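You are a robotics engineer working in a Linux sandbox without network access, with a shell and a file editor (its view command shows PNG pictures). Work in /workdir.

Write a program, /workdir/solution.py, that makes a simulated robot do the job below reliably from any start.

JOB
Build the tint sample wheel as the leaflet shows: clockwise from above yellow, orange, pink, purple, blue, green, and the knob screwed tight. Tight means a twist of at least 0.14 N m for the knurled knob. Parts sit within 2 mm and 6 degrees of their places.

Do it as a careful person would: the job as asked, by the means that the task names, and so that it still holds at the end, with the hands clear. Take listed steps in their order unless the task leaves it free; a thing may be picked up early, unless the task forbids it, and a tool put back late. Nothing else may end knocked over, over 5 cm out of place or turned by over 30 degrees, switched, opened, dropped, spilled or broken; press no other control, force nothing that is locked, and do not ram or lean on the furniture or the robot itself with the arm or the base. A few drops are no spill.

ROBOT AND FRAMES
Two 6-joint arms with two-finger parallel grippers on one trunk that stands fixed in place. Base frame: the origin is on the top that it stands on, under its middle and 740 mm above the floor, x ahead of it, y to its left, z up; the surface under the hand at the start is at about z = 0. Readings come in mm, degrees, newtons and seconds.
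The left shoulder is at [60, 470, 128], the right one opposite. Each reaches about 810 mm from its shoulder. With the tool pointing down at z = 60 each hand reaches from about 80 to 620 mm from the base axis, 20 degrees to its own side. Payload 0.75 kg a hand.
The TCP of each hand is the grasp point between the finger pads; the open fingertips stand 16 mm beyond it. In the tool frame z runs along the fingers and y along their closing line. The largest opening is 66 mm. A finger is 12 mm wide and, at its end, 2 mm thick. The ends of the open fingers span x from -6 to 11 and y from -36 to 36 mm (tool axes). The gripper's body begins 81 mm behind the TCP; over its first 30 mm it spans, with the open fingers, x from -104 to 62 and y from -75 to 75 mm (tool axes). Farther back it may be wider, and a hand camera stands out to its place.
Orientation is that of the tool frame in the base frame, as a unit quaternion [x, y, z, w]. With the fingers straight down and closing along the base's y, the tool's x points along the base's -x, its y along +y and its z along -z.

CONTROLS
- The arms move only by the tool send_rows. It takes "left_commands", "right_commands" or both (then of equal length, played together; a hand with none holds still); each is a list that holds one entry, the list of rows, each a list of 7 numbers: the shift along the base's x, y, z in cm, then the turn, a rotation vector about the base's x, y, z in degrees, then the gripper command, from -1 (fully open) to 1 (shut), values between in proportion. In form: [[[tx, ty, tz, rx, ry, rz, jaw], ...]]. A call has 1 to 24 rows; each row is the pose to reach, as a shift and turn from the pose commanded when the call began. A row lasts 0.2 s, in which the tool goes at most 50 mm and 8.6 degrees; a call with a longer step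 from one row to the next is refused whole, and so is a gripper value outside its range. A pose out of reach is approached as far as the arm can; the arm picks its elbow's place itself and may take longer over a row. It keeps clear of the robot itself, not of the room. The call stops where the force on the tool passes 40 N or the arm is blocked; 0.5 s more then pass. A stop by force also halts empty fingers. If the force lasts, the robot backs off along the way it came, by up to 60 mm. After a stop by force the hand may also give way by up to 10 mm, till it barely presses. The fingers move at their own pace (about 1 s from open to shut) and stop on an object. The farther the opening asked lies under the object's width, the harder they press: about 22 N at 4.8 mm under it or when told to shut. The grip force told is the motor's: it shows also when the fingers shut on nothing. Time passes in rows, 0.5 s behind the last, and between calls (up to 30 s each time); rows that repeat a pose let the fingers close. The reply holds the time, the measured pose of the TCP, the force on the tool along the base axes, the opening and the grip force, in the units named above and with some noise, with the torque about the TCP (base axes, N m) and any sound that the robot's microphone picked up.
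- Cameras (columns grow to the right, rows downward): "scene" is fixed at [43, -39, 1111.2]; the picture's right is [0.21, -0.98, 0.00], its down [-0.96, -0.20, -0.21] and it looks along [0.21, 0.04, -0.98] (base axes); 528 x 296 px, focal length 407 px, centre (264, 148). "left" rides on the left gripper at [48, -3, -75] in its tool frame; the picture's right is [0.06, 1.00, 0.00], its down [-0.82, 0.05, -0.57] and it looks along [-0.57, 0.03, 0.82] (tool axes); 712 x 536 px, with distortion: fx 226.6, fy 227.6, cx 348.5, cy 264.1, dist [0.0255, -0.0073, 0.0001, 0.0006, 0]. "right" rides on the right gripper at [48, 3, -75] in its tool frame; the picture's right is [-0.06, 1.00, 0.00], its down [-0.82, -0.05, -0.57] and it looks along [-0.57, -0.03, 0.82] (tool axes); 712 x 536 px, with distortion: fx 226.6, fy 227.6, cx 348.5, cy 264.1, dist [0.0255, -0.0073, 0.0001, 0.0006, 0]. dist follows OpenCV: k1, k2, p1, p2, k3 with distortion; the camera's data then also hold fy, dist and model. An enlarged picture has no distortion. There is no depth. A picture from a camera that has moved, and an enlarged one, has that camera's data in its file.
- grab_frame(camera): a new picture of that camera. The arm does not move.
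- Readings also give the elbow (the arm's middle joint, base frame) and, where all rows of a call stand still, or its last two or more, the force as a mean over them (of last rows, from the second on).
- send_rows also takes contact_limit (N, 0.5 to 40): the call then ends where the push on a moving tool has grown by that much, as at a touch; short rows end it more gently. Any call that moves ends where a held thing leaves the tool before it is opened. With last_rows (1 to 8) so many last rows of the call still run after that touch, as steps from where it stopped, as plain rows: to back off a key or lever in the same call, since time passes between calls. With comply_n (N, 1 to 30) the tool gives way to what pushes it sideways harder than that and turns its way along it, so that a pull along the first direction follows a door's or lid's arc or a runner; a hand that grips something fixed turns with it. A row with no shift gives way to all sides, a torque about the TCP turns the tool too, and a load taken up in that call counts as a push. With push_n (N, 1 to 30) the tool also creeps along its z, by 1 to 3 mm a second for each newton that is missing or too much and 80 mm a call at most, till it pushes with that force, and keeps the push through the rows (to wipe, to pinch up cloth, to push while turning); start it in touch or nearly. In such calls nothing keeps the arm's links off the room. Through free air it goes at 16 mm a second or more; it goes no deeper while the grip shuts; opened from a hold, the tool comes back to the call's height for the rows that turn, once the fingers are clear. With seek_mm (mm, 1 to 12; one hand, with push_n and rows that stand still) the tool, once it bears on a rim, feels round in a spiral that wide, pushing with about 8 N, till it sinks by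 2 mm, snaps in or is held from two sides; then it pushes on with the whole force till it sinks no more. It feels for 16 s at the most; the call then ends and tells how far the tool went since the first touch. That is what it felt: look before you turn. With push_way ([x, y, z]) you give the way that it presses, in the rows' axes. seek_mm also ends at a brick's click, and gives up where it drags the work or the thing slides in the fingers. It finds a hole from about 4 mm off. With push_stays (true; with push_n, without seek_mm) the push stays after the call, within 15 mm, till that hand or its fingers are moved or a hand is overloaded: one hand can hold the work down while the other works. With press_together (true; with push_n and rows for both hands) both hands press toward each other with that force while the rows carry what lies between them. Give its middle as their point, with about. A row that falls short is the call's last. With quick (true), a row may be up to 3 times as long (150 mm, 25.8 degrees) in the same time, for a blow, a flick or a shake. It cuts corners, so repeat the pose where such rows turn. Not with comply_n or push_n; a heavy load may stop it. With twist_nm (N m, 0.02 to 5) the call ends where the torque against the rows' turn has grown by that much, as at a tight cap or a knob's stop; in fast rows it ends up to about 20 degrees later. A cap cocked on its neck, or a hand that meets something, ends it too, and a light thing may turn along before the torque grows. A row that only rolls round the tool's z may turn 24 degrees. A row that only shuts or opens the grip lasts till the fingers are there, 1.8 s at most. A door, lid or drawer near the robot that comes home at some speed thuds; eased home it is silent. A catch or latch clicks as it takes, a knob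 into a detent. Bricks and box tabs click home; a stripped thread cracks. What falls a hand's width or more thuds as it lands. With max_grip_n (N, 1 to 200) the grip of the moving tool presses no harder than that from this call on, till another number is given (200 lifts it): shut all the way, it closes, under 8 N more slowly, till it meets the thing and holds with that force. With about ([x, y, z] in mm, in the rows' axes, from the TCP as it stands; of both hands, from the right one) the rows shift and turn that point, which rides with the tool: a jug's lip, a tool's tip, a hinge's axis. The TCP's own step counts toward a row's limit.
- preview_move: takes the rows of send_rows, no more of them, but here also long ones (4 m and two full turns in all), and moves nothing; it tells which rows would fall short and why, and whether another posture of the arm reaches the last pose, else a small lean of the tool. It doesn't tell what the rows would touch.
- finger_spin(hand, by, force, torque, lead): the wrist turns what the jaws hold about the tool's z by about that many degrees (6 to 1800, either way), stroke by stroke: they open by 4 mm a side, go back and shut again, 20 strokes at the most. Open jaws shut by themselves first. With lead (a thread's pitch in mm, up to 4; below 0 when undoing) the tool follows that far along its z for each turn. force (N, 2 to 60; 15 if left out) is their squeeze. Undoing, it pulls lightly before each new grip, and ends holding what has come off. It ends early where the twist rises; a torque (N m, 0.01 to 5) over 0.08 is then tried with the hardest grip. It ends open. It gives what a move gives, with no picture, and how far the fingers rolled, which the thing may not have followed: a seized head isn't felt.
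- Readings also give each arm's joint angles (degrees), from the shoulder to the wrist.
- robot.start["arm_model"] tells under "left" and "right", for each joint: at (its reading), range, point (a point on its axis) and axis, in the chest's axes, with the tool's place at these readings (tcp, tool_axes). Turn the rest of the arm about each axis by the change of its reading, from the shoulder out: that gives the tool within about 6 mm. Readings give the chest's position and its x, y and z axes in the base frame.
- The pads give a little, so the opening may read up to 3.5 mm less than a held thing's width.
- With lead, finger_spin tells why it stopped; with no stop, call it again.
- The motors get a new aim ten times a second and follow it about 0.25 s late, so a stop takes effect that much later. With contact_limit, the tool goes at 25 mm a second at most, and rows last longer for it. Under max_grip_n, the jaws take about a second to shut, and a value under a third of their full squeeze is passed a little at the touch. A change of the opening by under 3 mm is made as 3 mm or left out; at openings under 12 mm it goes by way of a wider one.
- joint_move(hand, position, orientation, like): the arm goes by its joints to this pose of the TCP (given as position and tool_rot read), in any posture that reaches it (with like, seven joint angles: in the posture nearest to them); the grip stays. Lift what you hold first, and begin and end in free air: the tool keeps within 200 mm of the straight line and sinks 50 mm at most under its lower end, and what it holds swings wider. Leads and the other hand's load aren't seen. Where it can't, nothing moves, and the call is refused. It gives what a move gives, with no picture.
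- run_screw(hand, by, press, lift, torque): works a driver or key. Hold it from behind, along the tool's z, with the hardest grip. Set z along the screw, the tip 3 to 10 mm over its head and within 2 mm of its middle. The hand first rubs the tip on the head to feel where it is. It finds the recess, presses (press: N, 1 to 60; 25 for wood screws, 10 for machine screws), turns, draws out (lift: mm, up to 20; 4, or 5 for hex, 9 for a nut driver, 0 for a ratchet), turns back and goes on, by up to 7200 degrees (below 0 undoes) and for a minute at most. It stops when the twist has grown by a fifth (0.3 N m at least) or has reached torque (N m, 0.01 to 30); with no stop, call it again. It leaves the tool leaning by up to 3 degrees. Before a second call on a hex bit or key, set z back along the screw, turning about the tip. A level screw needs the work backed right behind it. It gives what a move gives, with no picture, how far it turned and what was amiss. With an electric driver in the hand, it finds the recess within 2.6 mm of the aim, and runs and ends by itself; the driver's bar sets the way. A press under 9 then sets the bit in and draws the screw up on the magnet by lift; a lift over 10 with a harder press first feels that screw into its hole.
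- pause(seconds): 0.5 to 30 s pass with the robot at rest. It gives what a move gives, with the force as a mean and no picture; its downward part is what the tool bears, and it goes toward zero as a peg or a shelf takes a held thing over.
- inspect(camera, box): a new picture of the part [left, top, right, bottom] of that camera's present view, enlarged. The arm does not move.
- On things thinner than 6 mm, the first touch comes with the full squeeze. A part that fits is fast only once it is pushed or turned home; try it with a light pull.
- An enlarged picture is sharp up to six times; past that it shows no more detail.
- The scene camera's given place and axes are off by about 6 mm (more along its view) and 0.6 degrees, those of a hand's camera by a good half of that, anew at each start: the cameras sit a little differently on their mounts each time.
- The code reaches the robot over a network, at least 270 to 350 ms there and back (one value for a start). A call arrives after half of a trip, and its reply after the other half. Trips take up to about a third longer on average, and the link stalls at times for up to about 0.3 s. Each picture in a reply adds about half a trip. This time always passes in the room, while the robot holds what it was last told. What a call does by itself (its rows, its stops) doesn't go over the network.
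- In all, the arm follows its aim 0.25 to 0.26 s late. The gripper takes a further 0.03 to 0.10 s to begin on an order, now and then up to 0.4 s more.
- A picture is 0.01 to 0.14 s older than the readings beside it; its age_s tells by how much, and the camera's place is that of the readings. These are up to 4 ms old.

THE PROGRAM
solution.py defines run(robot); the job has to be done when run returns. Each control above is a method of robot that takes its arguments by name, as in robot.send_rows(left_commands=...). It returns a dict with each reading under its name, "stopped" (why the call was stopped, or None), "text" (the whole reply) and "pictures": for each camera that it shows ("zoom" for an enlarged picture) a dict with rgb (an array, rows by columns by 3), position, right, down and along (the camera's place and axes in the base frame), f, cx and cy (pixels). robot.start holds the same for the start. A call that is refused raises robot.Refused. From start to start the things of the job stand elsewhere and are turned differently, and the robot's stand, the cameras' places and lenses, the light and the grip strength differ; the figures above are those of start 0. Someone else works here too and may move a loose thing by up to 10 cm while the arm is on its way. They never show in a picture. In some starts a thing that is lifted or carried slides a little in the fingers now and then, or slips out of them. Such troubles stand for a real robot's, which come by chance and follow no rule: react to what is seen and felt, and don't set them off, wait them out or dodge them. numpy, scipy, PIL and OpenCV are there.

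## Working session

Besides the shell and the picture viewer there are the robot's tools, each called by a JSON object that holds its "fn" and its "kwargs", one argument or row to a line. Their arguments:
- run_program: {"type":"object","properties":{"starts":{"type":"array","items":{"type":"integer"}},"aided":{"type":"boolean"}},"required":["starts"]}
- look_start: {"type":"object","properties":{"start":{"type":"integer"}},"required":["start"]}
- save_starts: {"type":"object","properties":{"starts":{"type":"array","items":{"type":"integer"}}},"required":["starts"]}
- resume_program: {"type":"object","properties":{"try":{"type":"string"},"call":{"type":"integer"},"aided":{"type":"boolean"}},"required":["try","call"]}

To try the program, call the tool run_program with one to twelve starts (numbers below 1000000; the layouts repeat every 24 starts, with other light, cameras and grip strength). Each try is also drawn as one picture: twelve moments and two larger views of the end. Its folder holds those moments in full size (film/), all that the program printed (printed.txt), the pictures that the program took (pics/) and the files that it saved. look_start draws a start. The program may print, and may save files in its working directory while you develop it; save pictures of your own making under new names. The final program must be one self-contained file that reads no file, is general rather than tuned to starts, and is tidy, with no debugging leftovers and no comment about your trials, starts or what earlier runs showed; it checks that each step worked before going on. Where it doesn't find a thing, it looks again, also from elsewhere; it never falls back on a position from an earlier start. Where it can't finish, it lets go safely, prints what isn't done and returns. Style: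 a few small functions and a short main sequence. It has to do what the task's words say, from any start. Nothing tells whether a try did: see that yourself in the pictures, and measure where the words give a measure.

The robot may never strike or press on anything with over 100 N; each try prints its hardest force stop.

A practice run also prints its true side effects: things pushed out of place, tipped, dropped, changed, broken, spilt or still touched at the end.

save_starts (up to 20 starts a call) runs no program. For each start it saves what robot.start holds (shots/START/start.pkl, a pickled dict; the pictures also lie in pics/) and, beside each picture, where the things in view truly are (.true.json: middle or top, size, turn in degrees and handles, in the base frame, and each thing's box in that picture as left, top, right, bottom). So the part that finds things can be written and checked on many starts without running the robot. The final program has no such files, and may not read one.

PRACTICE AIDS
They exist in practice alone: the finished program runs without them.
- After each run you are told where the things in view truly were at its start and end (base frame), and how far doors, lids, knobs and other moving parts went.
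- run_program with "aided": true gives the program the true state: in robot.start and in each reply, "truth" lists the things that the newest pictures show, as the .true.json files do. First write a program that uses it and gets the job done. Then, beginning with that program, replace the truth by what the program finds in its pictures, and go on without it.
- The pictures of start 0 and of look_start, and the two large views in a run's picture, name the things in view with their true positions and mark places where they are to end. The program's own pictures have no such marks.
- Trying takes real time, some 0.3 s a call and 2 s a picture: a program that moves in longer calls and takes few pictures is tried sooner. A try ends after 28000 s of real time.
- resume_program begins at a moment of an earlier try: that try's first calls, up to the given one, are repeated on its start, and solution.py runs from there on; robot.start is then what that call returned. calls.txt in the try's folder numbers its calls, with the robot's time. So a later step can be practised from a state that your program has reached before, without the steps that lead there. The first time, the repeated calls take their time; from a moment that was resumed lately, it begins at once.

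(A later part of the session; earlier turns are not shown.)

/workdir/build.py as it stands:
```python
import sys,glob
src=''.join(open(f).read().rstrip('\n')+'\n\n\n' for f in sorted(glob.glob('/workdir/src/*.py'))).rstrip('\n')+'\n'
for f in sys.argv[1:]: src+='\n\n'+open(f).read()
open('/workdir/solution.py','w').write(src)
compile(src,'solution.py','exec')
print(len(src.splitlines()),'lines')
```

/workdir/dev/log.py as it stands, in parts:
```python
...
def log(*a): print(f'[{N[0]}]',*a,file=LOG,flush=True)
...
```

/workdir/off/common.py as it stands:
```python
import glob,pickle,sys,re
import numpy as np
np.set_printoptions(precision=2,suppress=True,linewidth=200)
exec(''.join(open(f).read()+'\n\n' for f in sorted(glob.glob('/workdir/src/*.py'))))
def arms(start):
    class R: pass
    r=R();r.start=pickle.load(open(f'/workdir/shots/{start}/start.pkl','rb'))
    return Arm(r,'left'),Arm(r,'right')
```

```bash
cd /workdir && cat runs/035_start51/printed.txt; grep -v '^\[[0-9]*\]        ' runs/035_start51/log.txt | sed -n '/DROP blue/,$p' | cut -c1-200 | head -90
```

```text
injected drop spacer sleeve [311. -53. 137.]
spacer sleeve: injected
lens wheel: stopped in row 7 (left hand): the held thing left the tool; the commanded pose is now the measured one
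injected drop lens wheel [313. -50. 135.]
lens wheel: injected
injected drop orange lens [ 200. -439.   75.]
orange lens: injected
injected drop pink lens [ 282. -412.   45.]
pink lens: injected
injected drop purple lens [ 194. -284.  120.]
purple lens: injected
purple lens: the fingers met something
injected drop blue lens [ 264. -195.  132.]
blue lens: injected
blue lens: stopped in row 5 (right hand): the force on the tool passed its limit at 44 N (the readings are from after the stop); the commanded pose is now the measured one
blue lens: stopped in row 3 (right hand): the force on the tool passed its limit at 44 N (the readings are from after the stop); the commanded pose is now the measured one
blue lens: stopped in row 3 (right hand): the force on the tool passed its limit at 40 N (the readings are from after the stop); the commanded pose is now the measured one
blue lens: the fingers met something
blue lens: stopped in row 5 (right hand): the force on the tool passed its limit at 45 N (the readings are from after the stop); the commanded pose is now the measured one
blue lens: the fingers met something
blue lens: stopped in row 5 (right hand): the force on the tool passed its limit at 48 N (the readings are from after the stop); the commanded pose is now the measured one
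Stopped: the blue lens could not be fitted. Not fitted: blue lens, green lens, keeper disc, nylon washer, knurled knob.
calls 807 cpu 173
[640]    DROP blue lens at [ 264.11 -194.64  131.54]
[641] TEXT ["right joints allow a turn about the tool's z of: [200.0, -140.0]", 'heard: thud']
[642] ! pick Trouble('injected')
[642] ! fit Trouble('injected')
[642] > back_off left
[642] > back_off right
[643]    open_to 16.00 -> 16.0
[643] > find_stand right
[646]    locate STAND sup 0.87 n 904 <[311.79 -50.84  -0.88] z[ 0.   -0.01  1.  ]> d [-0.11  0.41 -0.33  0.13  0.02 -0.16]
[646] > fit right blue lens
[646] > is_seated right blue lens
[646] < is_seated False
[646] > find right blue lens
[650]    locate blue lens sup 0.18 n 29 <[ 250.04 -172.13   20.93] z[0.26 0.53 0.81]> 
[662]    locate blue lens sup 0.84 n 169 <[ 246.   -122.28   16.87] z[-0.    0.01 -1.  ]> 
[662] > pick right blue lens view
[662] > plan_grasp right blue lens view 60.50
[663] < plan_grasp <[ 246.51 -130.2    15.98] z[-0.03  0.53 -0.84]>
[664]    open_to 60.50 -> 60.8
[668]    locate blue lens sup 0.99 n 108 <[ 246.05 -122.62   16.17] z[ 0.01  0.01 -1.  ]> d [ 0.04 -0.34 -0.7   0.39 -0.59 -0.  ]
[669] STOPPED send_rows stopped in row 5 (right hand): the force on the tool passed its limit at 44 N (the readings are from after the stop); the commanded pose is now the measured one [116.0, -404.0,
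[669] ! pick Trouble('stopped in row 5 (right hand): the force on the tool passed its limit at 44 N (the readings are from after the stop); the commanded pose is now the measured one')
[669] ! fit Trouble('stopped in row 5 (right hand): the force on the tool passed its limit at 44 N (the readings are from after the stop); the commanded pose is now the measured one')
[669] > back_off left
[669] > back_off right
[670] > find_stand right
[674]    locate STAND sup 0.84 n 892 <[312.15 -50.38  -0.82] z[-0.01 -0.01  1.  ]> d [ 0.36  0.46  0.06  0.22 -0.49 -3.5 ]
[674] > fit right blue lens
[674] > is_seated right blue lens
[674] < is_seated False
[674] > find right blue lens
[679]    locate blue lens sup 0.85 n 157 <[ 246.69 -122.54   16.66] z[ 0.01 -0.   -1.  ]> 
[679] > pick right blue lens view
[679] > plan_grasp right blue lens view 60.50
[680] < plan_grasp <[ 252.02 -128.44   15.85] z[-0.35  0.39 -0.85]>
[681]    open_to 60.50 -> 60.8
[686]    locate blue lens sup 1.00 n 106 <[ 246.36 -122.74   16.48] z[ 0.02  0.01 -1.  ]> d [-0.33 -0.2  -0.18  0.78 -0.54  0.  ]
[687] STOPPED send_rows stopped in row 3 (right hand): the force on the tool passed its limit at 44 N (the readings are from after the stop); the commanded pose is now the measured one [154.8, -375.9,
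[687] ! pick Trouble('stopped in row 3 (right hand): the force on the tool passed its limit at 44 N (the readings are from after the stop); the commanded pose is now the measured one')
[687] ! fit Trouble('stopped in row 3 (right hand): the force on the tool passed its limit at 44 N (the readings are from after the stop); the commanded pose is now the measured one')
[687] > back_off left
[687] > back_off right
[689] > find_stand right
[693]    locate STAND sup 0.84 n 898 <[312.08 -50.46  -0.8 ] z[-0.   -0.01  1.  ]> d [-0.07 -0.09  0.02  0.08  0.34 -2.1 ]
[693] > fit right blue lens
[693] > is_seated right blue lens
[693] < is_seated False
[693] > find right blue lens
[697]    locate blue lens sup 0.87 n 182 <[ 246.54 -122.69   16.74] z[ 0.01 -0.   -1.  ]> 
[697] > pick right blue lens view
[697] > plan_grasp right blue lens view 60.50
[698] < plan_grasp <[ 241.05 -116.94   15.86] z[ 0.37 -0.38 -0.85]>
[699]    open_to 60.50 -> 60.5
[704]    locate blue lens sup 1.00 n 108 <[ 246.5  -122.07   16.13] z[ 0.02  0.01 -1.  ]> d [-0.04  0.62 -0.61  0.62 -0.65  0.  ]
[705] STOPPED send_rows stopped in row 3 (right hand): the force on the tool passed its limit at 40 N (the readings are from after the stop); the commanded pose is now the measured one [102.2, -289.8,
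[705] ! pick Trouble('stopped in row 3 (right hand): the force on the tool passed its limit at 40 N (the readings are from after the stop); the commanded pose is now the measured one')
[705] ! fit Trouble('stopped in row 3 (right hand): the force on the tool passed its limit at 40 N (the readings are from after the stop); the commanded pose is now the measured one')
[705] > back_off right
[706] > back_off left
[708] > find_stand left
[711]    locate STAND sup 0.90 n 972 <[312.5  -50.74  -0.49] z[-0. -0.  1.]> d [ 0.42 -0.27  0.32 -0.56 -0.01  2.98]
[711] > fit left blue lens
[711] > is_seated left blue lens
[711] < is_seated False
[711] > find left blue lens
[715]    locate blue lens sup 0.45 n 29 <[ 252.37 -108.99   26.21] z[-0.69 -0.72 -0.04]> 
[718]    locate blue lens sup 0.86 n 91 <[ 247.25 -122.5    16.38] z[ 0.01  0.01 -1.  ]> 
[718] > pick left blue lens view
[718] > plan_grasp left blue lens view 60.50
[719] < plan_grasp <[ 239.98 -119.31   15.49] z[ 0.49 -0.21 -0.84]>
[720]    open_to 60.50 -> 60.5
[724]    locate blue lens sup 0.63 n 68 <[ 246.45 -122.94    9.18] z[ 0.    0.01 -1.  ]> d [-0.8  -0.43 -7.2   0.02  0.27  0.  ]
[739]    lower -> 44.89 tilt [-1.15 -3.04  0.11] joints [  83.   46.   59.  -37.   62. -103.]
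[739] ! pick Trouble('the fingers met something')
[739] ! fit Trouble('the fingers met something')
[739] > back_off left
[741] > back_off right
[744] > find_stand right
[747]    locate STAND sup 0.83 n 912 <[311.98 -50.85  -0.97] z[-0.   -0.01  1.  ]> d [ -0.52  -0.11  -0.48   0.24   0.05 -13.7 ]
[747] > fit right blue lens
[747] > is_seated right blue lens
[747] < is_seated False
[747] > find right blue lens
[751]    locate blue lens sup 0.84 n 157 <[ 246.48 -122.37   16.86] z[ 0.01  0.   -1.  ]> 
[751] > pick right blue lens view
[751] > plan_grasp right blue lens view 60.50
[752] < plan_grasp <[ 240.38 -127.46   15.97] z[ 0.41  0.34 -0.84]>
[753]    open_to 60.50 -> 61.0
[758]    locate blue lens sup 1.00 n 110 <[ 245.97 -121.94   16.37] z[ 0.02  0.01 -1.  ]> d [-0.51  0.43 -0.49  0.68 -0.55  0.  ]
[759] STOPPED send_rows stopped in row 5 (right hand): the force on the tool passed its limit at 45 N (the readings are from after the stop); the commanded pose is now the measured one [86.1, -392.0, 
```

```bash
cd /workdir && cat > dev/watch.py <<'EOF'
def run(robot):
    def show(k, r):
        t = {x['name']: x for x in robot.grab_frame(camera='scene')['truth']}
        t.update({x['name']: x for x in robot.grab_frame(camera='right')['truth']})
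        print(k, np.round(r['right_moment'][2], 2), [(n.split()[0], np.round(v['centre'], 1).tolist(), v.get('tilt')) for n, v in t.items() if n.split()[0] in ('pink', 'blue', 'keeper')])
    r = robot.start
    axis = Rotation.from_quat(r['right_tool_rot']).as_matrix()[:, 2]
    show(-1, r)
    for k in range(12):
        r = robot.send_rows(right_commands=[[[0, 0, -0.0017, *(5 * axis).tolist(), 1.0]]])
        show(k, r)
EOF
python3 build.py dev/watch.py
```

```text
1176 lines
```

{"fn": "resume_program", "kwargs": {
  "try": "035_start53",
  "call": 1261,
  "aided": true
}}

```text
start 53: the program ran to its end; ended at 2359 s after 38 calls; force stops 0; side effects: tint knob is still touched; picture: runs/036_start53/film.png
truly, at the start (base frame, mm): spacer sleeve middle [222.0, 186.0, 12.0], turned 89.0 degrees; lens wheel middle [400.0, 237.0, 27.0], turned -90.0 degrees; yellow sample lens middle [339.0, -325.0, 21.0], turned -90.0 degrees; orange sample lens middle [244.0, -188.0, 15.0], turned 176.0 degrees; pink sample lens middle [454.0, -467.0, 14.0], turned -111.0 degrees; purple sample lens middle [188.0, -425.0, 9.0], turned -26.0 degrees; blue sample lens middle [333.0, -207.0, 21.0], turned 52.0 degrees; green sample lens middle [206.0, -300.0, 9.0], turned -169.0 degrees; keeper disc middle [429.0, -257.0, 20.0], turned -90.0 degrees; nylon washer middle [429.0, -350.0, 22.0], turned -90.0 degrees; knurled knob middle [402.0, -395.0, 20.0], turned 48.0 degrees; right tint wheel parts board middle [359.0, -325.0, 12.0], turned -90.0 degrees; left tint wheel parts board middle [383.0, 219.0, 12.0], turned -90.0 degrees; wheel foot middle [359.0, -45.0, 45.0], turned -90.0 degrees
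truly, at the end (base frame, mm): lens wheel middle [360.0, -47.0, 45.0], turned -101.0 degrees; yellow sample lens middle [423.0, -59.0, 45.0], turned -102.0 degrees; orange sample lens middle [382.0, -108.0, 45.0], turned 143.0 degrees; pink sample lens middle [225.0, -81.0, 9.0], turned -59.0 degrees; purple sample lens middle [298.0, -35.0, 45.0], turned 113.0 degrees; blue sample lens middle [337.0, 20.0, 50.0], turned -118.0 degrees; green sample lens middle [401.0, 1.0, 44.0], turned 138.0 degrees; keeper disc middle [360.0, -47.0, 62.0], turned -108.0 degrees; nylon washer middle [360.0, -47.0, 72.0], turned -108.0 degrees; knurled knob middle [360.0, -47.0, 83.0], turned 92.0 degrees; wheel foot middle [360.0, -47.0, 45.0], turned -95.0 degrees; tint wheel leaflet middle [635.0, -31.0, 133.0], turned -90.0 degrees; left tint wheel parts board middle [381.0, 221.0, 12.0], turned -90.0 degrees; right tint wheel parts board middle [359.0, -325.0, 12.0], turned -90.0 degrees
-1 0.13 [('pink', [225.0, -81.0, 9.0], 0), ('blue', [332.0, 21.0, 50.0], 180), ('keeper', [360.0, -45.0, 62.0], 0)]
0 0.11 [('pink', [225.0, -81.0, 9.0], 0), ('blue', [332.0, 21.0, 50.0], 180), ('keeper', [360.0, -45.0, 62.0], 0)]
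1 0.11 [('pink', [225.0, -81.0, 9.0], 0), ('blue', [332.0, 21.0, 50.0], 180), ('keeper', [360.0, -45.0, 62.0], 0)]
2 0.11 [('pink', [225.0, -81.0, 9.0], 0), ('blue', [332.0, 21.0, 50.0], 180), ('keeper', [360.0, -45.0, 62.0], 0)]
3 0.11 [('pink', [225.0, -81.0, 9.0], 0), ('blue', [332.0, 21.0, 50.0], 180), ('keeper', [360.0, -45.0, 62.0], 0)]
4 0.13 [('pink', [225.0, -81.0, 9.0], 0), ('blue', [332.0, 21.0, 50.0], 180), ('keeper', [360.0, -45.0, 62.0], 0)]
5 0.16 [('pink', [225.0, -81.0, 9.0], 0), ('blue', [332.0, 21.0, 50.0], 180), ('keeper', [360.0, -45.0, 62.0], 0)]
6 0.22 [('pink', [225.0, -81.0, 9.0], 0), ('blue', [332.0, 21.0, 50.0], 180), ('keeper', [360.0, -45.0, 62.0], 0)]
7 0.29 [('pink', [225.0, -81.0, 9.0], 0), ('blue', [334.0, 21.0, 50.0], 180), ('keeper', [360.0, -46.0, 62.0], 0)]
8 0.32 [('pink', [225.0, -81.0, 9.0], 0), ('blue', [334.0, 21.0, 50.0], 180), ('keeper', [360.0, -46.0, 62.0], 0)]
9 0.36 [('pink', [225.0, -81.0, 9.0], 0), ('blue', [335.0, 20.0, 50.0], 180), ('keeper', [360.0, -46.0, 62.0], 0)]
10 0.34 [('pink', [225.0, -81.0, 9.0], 0), ('blue', [335.0, 20.0, 50.0], 180), ('keeper', [360.0, -47.0, 62.0], 0)]
11 0.4 [('pink', [225.0, -81.0, 9.0], 0), ('blue', [337.0, 20.0, 50.0], 180), ('keeper', [360.0, -47.0, 62.0], 0)]
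```

```bash
cd /workdir && cat > dev/watch.py <<'EOF'
def run(robot):
    last = [None]
    def show(k, r):
        t = {x['name']: x for x in robot.grab_frame(camera='scene')['truth']}
        now = [(n.split()[0], np.round(v['centre'], 1).tolist(), v.get('tilt')) for n, v in t.items() if n.split()[0] in ('pink', 'keeper')]
        if now != last[0]: print(k, r['t'], r['right_position'], np.round(r['right_force'], 0), now)
        last[0] = now
    r = robot.start
    axis = Rotation.from_quat(r['right_tool_rot']).as_matrix()[:, 2]
    show(-1, r)
    for k in range(41):
        r = robot.send_rows(right_commands=[[[0, 0, -0.0017, *(5 * axis).tolist(), 1.0]]])
        show(k, r)
EOF
python3 build.py dev/watch.py
```

```text
1178 lines
```

{"fn": "resume_program", "kwargs": {
  "try": "035_start53",
  "call": 1221,
  "aided": true
}}

```text
start 53: the program ran to its end; ended at 2356 s after 83 calls; force stops 0; side effects: tint knob is still touched; picture: runs/037_start53/film.png
truly, at the start (base frame, mm): spacer sleeve middle [222.0, 186.0, 12.0], turned 89.0 degrees; lens wheel middle [400.0, 237.0, 27.0], turned -90.0 degrees; yellow sample lens middle [339.0, -325.0, 21.0], turned -90.0 degrees; orange sample lens middle [244.0, -188.0, 15.0], turned 176.0 degrees; pink sample lens middle [454.0, -467.0, 14.0], turned -111.0 degrees; purple sample lens middle [188.0, -425.0, 9.0], turned -26.0 degrees; blue sample lens middle [333.0, -207.0, 21.0], turned 52.0 degrees; green sample lens middle [206.0, -300.0, 9.0], turned -169.0 degrees; keeper disc middle [429.0, -257.0, 20.0], turned -90.0 degrees; nylon washer middle [429.0, -350.0, 22.0], turned -90.0 degrees; knurled knob middle [402.0, -395.0, 20.0], turned 48.0 degrees; right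 tint wheel parts board middle [359.0, -325.0, 12.0], turned -90.0 degrees; left tint wheel parts board middle [383.0, 219.0, 12.0], turned -90.0 degrees; wheel foot middle [359.0, -45.0, 45.0], turned -90.0 degrees
truly, at the end (base frame, mm): lens wheel middle [360.0, -45.0, 45.0], turned -104.0 degrees; yellow sample lens middle [422.0, -61.0, 45.0], turned -102.0 degrees; orange sample lens middle [378.0, -107.0, 45.0], turned 141.0 degrees; pink sample lens middle [316.0, -91.0, 45.0], turned 41.0 degrees; purple sample lens middle [298.0, -31.0, 44.0], turned 111.0 degrees; blue sample lens middle [339.0, 20.0, 51.0], turned -121.0 degrees; green sample lens middle [404.0, 0.0, 45.0], turned 133.0 degrees; keeper disc middle [360.0, -45.0, 62.0], turned -111.0 degrees; nylon washer middle [359.0, -45.0, 72.0], turned -111.0 degrees; knurled knob middle [360.0, -45.0, 83.0], turned 145.0 degrees; wheel foot middle [360.0, -45.0, 45.0], turned -90.0 degrees; tint wheel leaflet middle [635.0, -31.0, 133.0], turned -90.0 degrees; left tint wheel parts board middle [381.0, 221.0, 12.0], turned -90.0 degrees; right tint wheel parts board middle [359.0, -325.0, 12.0], turned -90.0 degrees
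-1 2288.9 [360.6, -48.7, 96.1] [-1.  0.  0.] [('pink', [316.0, -92.0, 45.0], 0), ('keeper', [360.0, -44.0, 62.0], 0)]
9 2305.1 [359.9, -49.4, 96.2] [-6. -8.  0.] [('pink', [316.0, -92.0, 45.0], 0), ('keeper', [360.0, -45.0, 62.0], 0)]
39 2353.9 [359.3, -48.2, 96.4] [4. 6. 6.] [('pink', [316.0, -91.0, 45.0], 0), ('keeper', [360.0, -45.0, 62.0], 0)]
```

```bash
cd /workdir && python3 - <<'EOF'
import glob,re,collections,numpy as np
S=collections.defaultdict(list)
for f in sorted(glob.glob('runs/02[7-9]*/log.txt')+glob.glob('runs/03[45]*/log.txt')):
    tag=None
    for l in open(f):
        m=re.match(r'\[(\d+)\] > (\w+)',l)
        if m and m[2] in('find','pick','measure_load','is_seated','sight_knob'): tag=m[2]
        m=re.match(r'\[(\d+)\]    locate (.*?) sup ([\d.]+) n (\d+)',l)
        if m and m[2]!='STAND' and m[2]!='foot':
            n='lens' if m[2].endswith(' lens') else m[2]
            S[n,tag].append((float(m[3]),f.split('/')[1],m[1]))
for k in sorted(S,key=str):
    v=sorted(S[k]); s=np.array([x[0] for x in v])
    print(k,len(v),'lowest>0.4:',[f'{x[0]}@{x[1][:3]}/{x[1][9:]}:{x[2]}' for x in v if x[0]>0.4][:7],'median',np.median(s))
EOF
```

```text
('keeper disc', 'find') 21 lowest>0.4: ['0.62@035/53:977', '0.63@034/49:535', '0.7@035/53:953', '0.7@035/54:710', '0.76@028/28:618', '0.77@028/26:726', '0.77@034/27:427'] median 0.79
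('keeper disc', 'is_seated') 17 lowest>0.4: ['0.66@027/7:456', '0.67@034/27:461', '0.68@034/49:571', '0.71@034/34:445', '0.72@034/31:465', '0.73@027/3:450', '0.74@035/54:766'] median 0.77
('keeper disc', 'measure_load') 17 lowest>0.4: ['0.71@027/32:426', '0.72@034/34:431', '0.73@027/3:434', '0.75@035/53:993', '0.77@034/33:405', '0.77@035/24:543', '0.78@034/49:553'] median 0.79
('keeper disc', 'pick') 21 lowest>0.4: ['0.66@035/53:982', '0.74@035/54:739', '0.77@034/49:540', '0.78@027/29:424', '0.78@028/28:624', '0.79@027/32:414', '0.79@034/33:393'] median 0.81
('knurled knob', 'find') 55 lowest>0.4: ['0.41@028/26:842', '0.56@029/0:59', '0.6@029/0:76', '0.86@027/3:544', '0.89@034/27:555', '0.91@027/3:577', '0.93@027/32:484'] median 0.56
('knurled knob', 'is_seated') 17 lowest>0.4: ['0.89@035/53:1108', '0.9@034/34:521', '0.92@027/29:532', '0.94@028/26:880', '0.95@027/32:514', '0.95@027/35:490', '0.96@027/7:543'] median 0.97
('knurled knob', 'measure_load') 22 lowest>0.4: ['0.85@027/3:590', '0.94@027/3:623', '0.95@027/3:525', '0.95@028/26:864', '0.95@035/54:841', '0.96@028/28:820', '0.96@034/33:483'] median 0.97
('knurled knob', 'pick') 26 lowest>0.4: ['0.83@027/3:584', '0.86@027/3:550', '0.93@027/32:490', '0.93@029/0:99', '0.93@034/33:472', '0.94@027/3:613', '0.94@027/35:463'] median 0.965
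('knurled knob', 'sight_knob') 161 lowest>0.4: ['0.86@035/53:1112', '0.87@027/35:494', '0.89@027/7:547', '0.89@035/53:1197', '0.9@034/49:699', '0.91@035/54:859', '0.92@027/29:577'] median 0.97
('lens wheel', 'find') 53 lowest>0.4: ['0.88@035/24:98', '0.9@035/24:123', '0.9@035/54:213', '0.91@028/24:118', '0.91@028/26:193', '0.92@028/25:181', '0.92@028/26:171'] median 0.22
('lens wheel', 'is_seated') 18 lowest>0.4: ['0.88@034/27:173', '0.89@027/35:136', '0.89@027/7:174', '0.9@028/26:224', '0.9@034/31:180', '0.9@034/34:134', '0.9@034/48:132'] median 0.9
('lens wheel', 'measure_load') 18 lowest>0.4: ['0.74@027/7:156', '0.75@027/32:134', '0.76@035/24:139', '0.78@034/48:116', '0.81@034/31:164', '0.81@034/34:118', '0.82@027/29:153'] median 0.825
('lens wheel', 'pick') 25 lowest>0.4: ['0.82@028/24:123', '0.84@035/24:103', '0.86@028/25:187', '0.86@035/24:128', '0.87@034/48:105', '0.89@027/7:144', '0.89@034/27:145'] median 0.91
('lens', 'find') 201 lowest>0.4: ['0.42@035/53:644', '0.44@035/53:624', '0.45@035/51:715', '0.45@035/53:838', '0.46@035/53:532', '0.47@035/53:639', '0.52@035/53:825'] median 0.92
('lens', 'is_seated') 210 lowest>0.4: ['0.58@035/53:947', '0.59@035/53:881', '0.79@027/3:242', '0.8@035/24:483', '0.81@027/32:394', '0.81@027/35:367', '0.81@028/26:701'] median 0.9
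('lens', 'measure_load') 115 lowest>0.4: ['0.44@028/26:531', '0.57@035/53:680', '0.66@035/53:867', '0.76@034/49:370', '0.78@027/35:305', '0.8@027/35:341', '0.82@028/28:376'] median 0.95
('lens', 'pick') 155 lowest>0.4: ['0.6@035/51:522', '0.63@035/51:724', '0.67@035/53:853', '0.8@027/7:264', '0.81@028/26:522', '0.86@027/30:368', '0.86@035/53:703'] median 0.98
('nylon washer', 'find') 31 lowest>0.4: ['0.48@028/28:709', '0.81@035/53:1022', '0.82@028/28:733', '0.84@035/54:778', '0.86@027/7:461', '0.86@028/26:801', '0.87@027/35:418'] median 0.87
('nylon washer', 'is_seated') 17 lowest>0.4: ['0.97@034/33:462', '0.97@035/54:814', '0.99@027/3:488', '0.99@027/35:453', '0.99@034/27:496', '0.99@034/34:482', '0.99@035/53:1053'] median 1.0
('nylon washer', 'measure_load') 18 lowest>0.4: ['0.82@034/49:632', '0.83@034/33:443', '0.87@027/7:479', '0.88@027/3:473', '0.9@034/34:467', '0.91@027/30:561', '0.91@027/35:437'] median 0.91
('nylon washer', 'pick') 21 lowest>0.4: ['0.8@028/26:807', '0.8@034/49:581', '0.93@034/27:472', '0.93@035/53:1028', '0.94@034/31:475', '0.94@034/34:455', '0.94@035/54:784'] median 0.95
('spacer sleeve', 'find') 56 lowest>0.4: ['0.41@035/53:246', '0.43@035/53:142', '0.44@035/53:181', '0.54@035/53:262', '0.81@028/25:91', '0.83@028/25:62', '0.85@035/53:279'] median 0.89
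('spacer sleeve', 'is_seated') 24 lowest>0.4: ['0.86@034/27:136', '0.88@028/25:127', '0.9@027/7:134', '0.9@034/27:95', '0.91@027/32:113', '0.91@028/25:131', '0.91@028/25:169'] median 0.92
('spacer sleeve', 'measure_load') 30 lowest>0.4: ['0.8@027/30:78', '0.82@035/53:79', '0.84@027/29:77', '0.87@034/31:84', '0.88@035/54:86', '0.89@027/7:78', '0.91@027/32:93'] median 0.95
('spacer sleeve', 'pick') 37 lowest>0.4: ['0.86@035/54:140', '0.87@034/31:73', '0.88@027/7:69', '0.88@028/26:139', '0.88@034/27:107', '0.88@035/53:69', '0.89@035/54:74'] median 0.93
```

```bash
cd /workdir && grep -v '^\[[0-9]*\]        ' runs/035_start53/log.txt | sed -n '/DROP spacer/,/\[350\]/p' | grep "locate\|! \|> find\|> pick\|plan_grasp <\|set_down" | cut -c1-150 | head -70; cat off/r5.py; cat off/replay.py
```

```text
[115] ! pick Trouble('injected')
[115] ! fit Trouble('injected')
[117] > find_stand left
[120]    locate STAND sup 0.92 n 238 <[366.72 -49.2   -0.58] z[-0.01 -0.    1.  ]> d [ 0.36 -0.16 -0.58  0.16 -0.32 -0.  ]
[120] > find left spacer sleeve
[124]    locate spacer sleeve sup 0.34 n 31 <[164.89 -20.09  21.29] z[ 0.67 -0.22 -0.71]> 
[137]    locate spacer sleeve sup 0.24 n 16 <[330.48 -25.2   48.18] z[-0.93 -0.15 -0.33]> 
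[142]    locate spacer sleeve sup 0.43 n 13 <[406.36 -65.52  23.4 ] z[-0.86 -0.51  0.  ]> 
[157]    locate spacer sleeve sup 0.00 n 0 None 
[157] ! find Trouble('it was not found')
[157] ! fit Trouble('it was not found')
[159] > find_stand left
[164]    locate STAND sup 0.93 n 235 <[366.74 -49.31  -0.04] z[-0.  0.  1.]> d [ 0.02 -0.11  0.54 -0.3   0.19 -0.  ]
[164] > find left spacer sleeve
[168]    locate spacer sleeve sup 0.22 n 17 <[187.56 -20.15  29.03] z[-0.98 -0.07  0.19]> 
[181]    locate spacer sleeve sup 0.44 n 21 <[357.25 -35.96  55.32] z[0.67 0.75 0.  ]> 
[186]    locate spacer sleeve sup 0.31 n 17 <[318.57 -22.66  24.15] z[ 0.96 -0.22  0.17]> 
[199]    locate spacer sleeve sup 0.37 n 19 <[384.63 -29.72  53.11] z[-0.84 -0.54  0.  ]> 
[199] ! find Trouble('it was not found')
[199] ! fit Trouble('it was not found')
[199] > find_stand left
[202]    locate STAND sup 0.92 n 234 <[366.72 -49.2    0.12] z[-0.  0.  1.]> d [-0.02  0.11  0.16  0.01  0.03 -0.  ]
[202] > find left spacer sleeve
[207]    locate spacer sleeve sup 0.14 n 8 <[165.61 -42.46  10.28] z[0.99 0.06 0.09]> 
[221]    locate spacer sleeve sup 0.25 n 16 <[307.47 -18.68  72.33] z[0.92 0.31 0.25]> 
[227]    locate spacer sleeve sup 0.33 n 15 <[364.47 -54.51  24.61] z[0.89 0.45 0.  ]> 
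[232]    locate spacer sleeve sup 0.27 n 23 <[350.69 -17.02  18.05] z[-0.5   0.85 -0.12]> 
[246]    locate spacer sleeve sup 0.41 n 20 <[362.18 -52.54  25.2 ] z[ 0.99 -0.12 -0.  ]> 
[246] ! find Trouble('it was not found')
[246] ! fit Trouble('it was not found')
[249] > find_stand right
[252]    locate STAND sup 0.81 n 203 <[366.46 -49.11  -0.21] z[-0. -0.  1.]> d [-0.26  0.09 -0.33  0.28  0.07  0.  ]
[252] > find right spacer sleeve
[256]    locate spacer sleeve sup 0.29 n 14 <[166.26 -19.28  12.75] z[0.98 0.11 0.17]> 
[262]    locate spacer sleeve sup 0.54 n 48 <[ 432.94 -265.09   35.95] z[ 0.06  0.09 -0.99]> 
[267]    locate spacer sleeve sup 0.35 n 31 <[ 436.13 -265.56    7.61] z[-0.12  0.13  0.98]> 
[279]    locate spacer sleeve sup 0.85 n 63 <[142.98 -21.    10.64] z[0.99 0.12 0.01]> 
[279] > pick right spacer sleeve view
[280] < plan_grasp <[163.52 -16.28  19.4 ] z[-0.39 -0.28 -0.88]>
[286]    locate spacer sleeve sup 1.00 n 46 <[142.91 -21.24  11.07] z[0.99 0.12 0.01]> d [-0.07 -0.23  0.44 -0.01  0.1  -0.  ]
[295]    locate spacer sleeve sup 1.00 n 33 <[141.74 -19.12 128.43] z[ 0.99  0.11 -0.02]> d [ 0.87  0.79  3.03 -0.03  0.54  0.07]
[295] > set_down right spacer sleeve
[312] > find right spacer sleeve
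[317]    locate spacer sleeve sup 0.98 n 89 <[ 208.88 -105.93   -0.85] z[0.   0.01 1.  ]> 
[317] > pick right spacer sleeve view
[318] < plan_grasp <[ 208.81 -107.34   23.92] z[ 0.02  0.34 -0.94]>
[323]    locate spacer sleeve sup 0.97 n 86 <[ 208.6  -106.24   -0.86] z[0.01 0.02 1.  ]> d [-0.28 -0.31 -0.01 -0.29  0.14 -0.  ]
[334]    locate spacer sleeve sup 0.95 n 76 <[367.78 -48.07 113.64] z[0.   0.02 1.  ]> d [ 0.56 -0.1   2.48 -0.63  0.37 -0.01]
[335]    locate STAND sup 0.89 n 164 <[366.38 -48.88  -0.3 ] z[-0. -0.  1.]> d [-0.08  0.23 -0.08  0.13 -0.04 -0.  ]
[349]    locate STAND sup 0.69 n 208 <[366.17 -49.    -0.45] z[ 0.   -0.01  1.  ]> d [-0.21 -0.12 -0.16  0.24  0.35  0.  ]
[350]    locate spacer sleeve sup 0.91 n 71 <[366.64 -49.51  13.32] z[0.   0.01 1.  ]> d [ 0.41 -0.39 -0.23 -0.99 -0.17  0.  ]
exec(open('/workdir/off/replay.py').read())
import time
n=0
for run,d in records(sys.argv[1],('find',)):
    v=load(d);part=by[d['part']];spot=part.middle(d['guesses'][0])
    highest = POST_TOP + 5 if norm((spot - STAND.pose[:3, 3])[:2]) < 110 else 26
    test=lambda pose: -5 < part.lowest(pose) < highest and looks_right(v, part, pose)
    if part is WHEEL and len(sys.argv)>2: continue
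    pose,sup,e=locate(v,part,postures(part,spot),24,test)
    old=d['out'];so=0 if old is None else refine(v,part,old)[1];n+=1
    if max(sup,so)>0.55 and (pose is None or old is None or abs(sup-so)>0.1 or norm(part.middle(pose)-part.middle(old))>2.5):
        print(run,d['n'],part.name,f'old {so:.2f} new {sup:.2f}',*[(part.middle(p),p[:3,2]) for p in(old,pose) if p is not None],flush=True)
print(n)
exec(open('/workdir/off/common.py').read())
DBG=[]
by={p.name:p for p in PARTS};by['STAND']=STAND
_,ARM=arms(0)
def load(d):
    STAND.pose=d['stand'][0];STAND.places={by[n]:v for n,v in d['stand'][1].items()}
    hid=[]
    for n,p in d['hiding']: by[n].pose=p;hid.append(by[n])
    class A: pass
    a=A();a.tool=d['tool'];a.eye=inv(d['tool'])@d['cam'];a.width=d['width']
    rgb=cv2.imdecode(d['jpg'],1)
    return View(dict(rgb=rgb,f=d['f'],cx=d['c'][0]+.5,cy=d['c'][1]+.5),d['cam'],Arm.screen(a),hid,None)
def records(pat,tags):
    for f in sorted(glob.glob(f'/workdir/runs/{pat}/d.pkl')):
        for d in pickle.load(open(f,'rb')):
            if d['tag'] in tags: yield f.split('/')[-2],d
```

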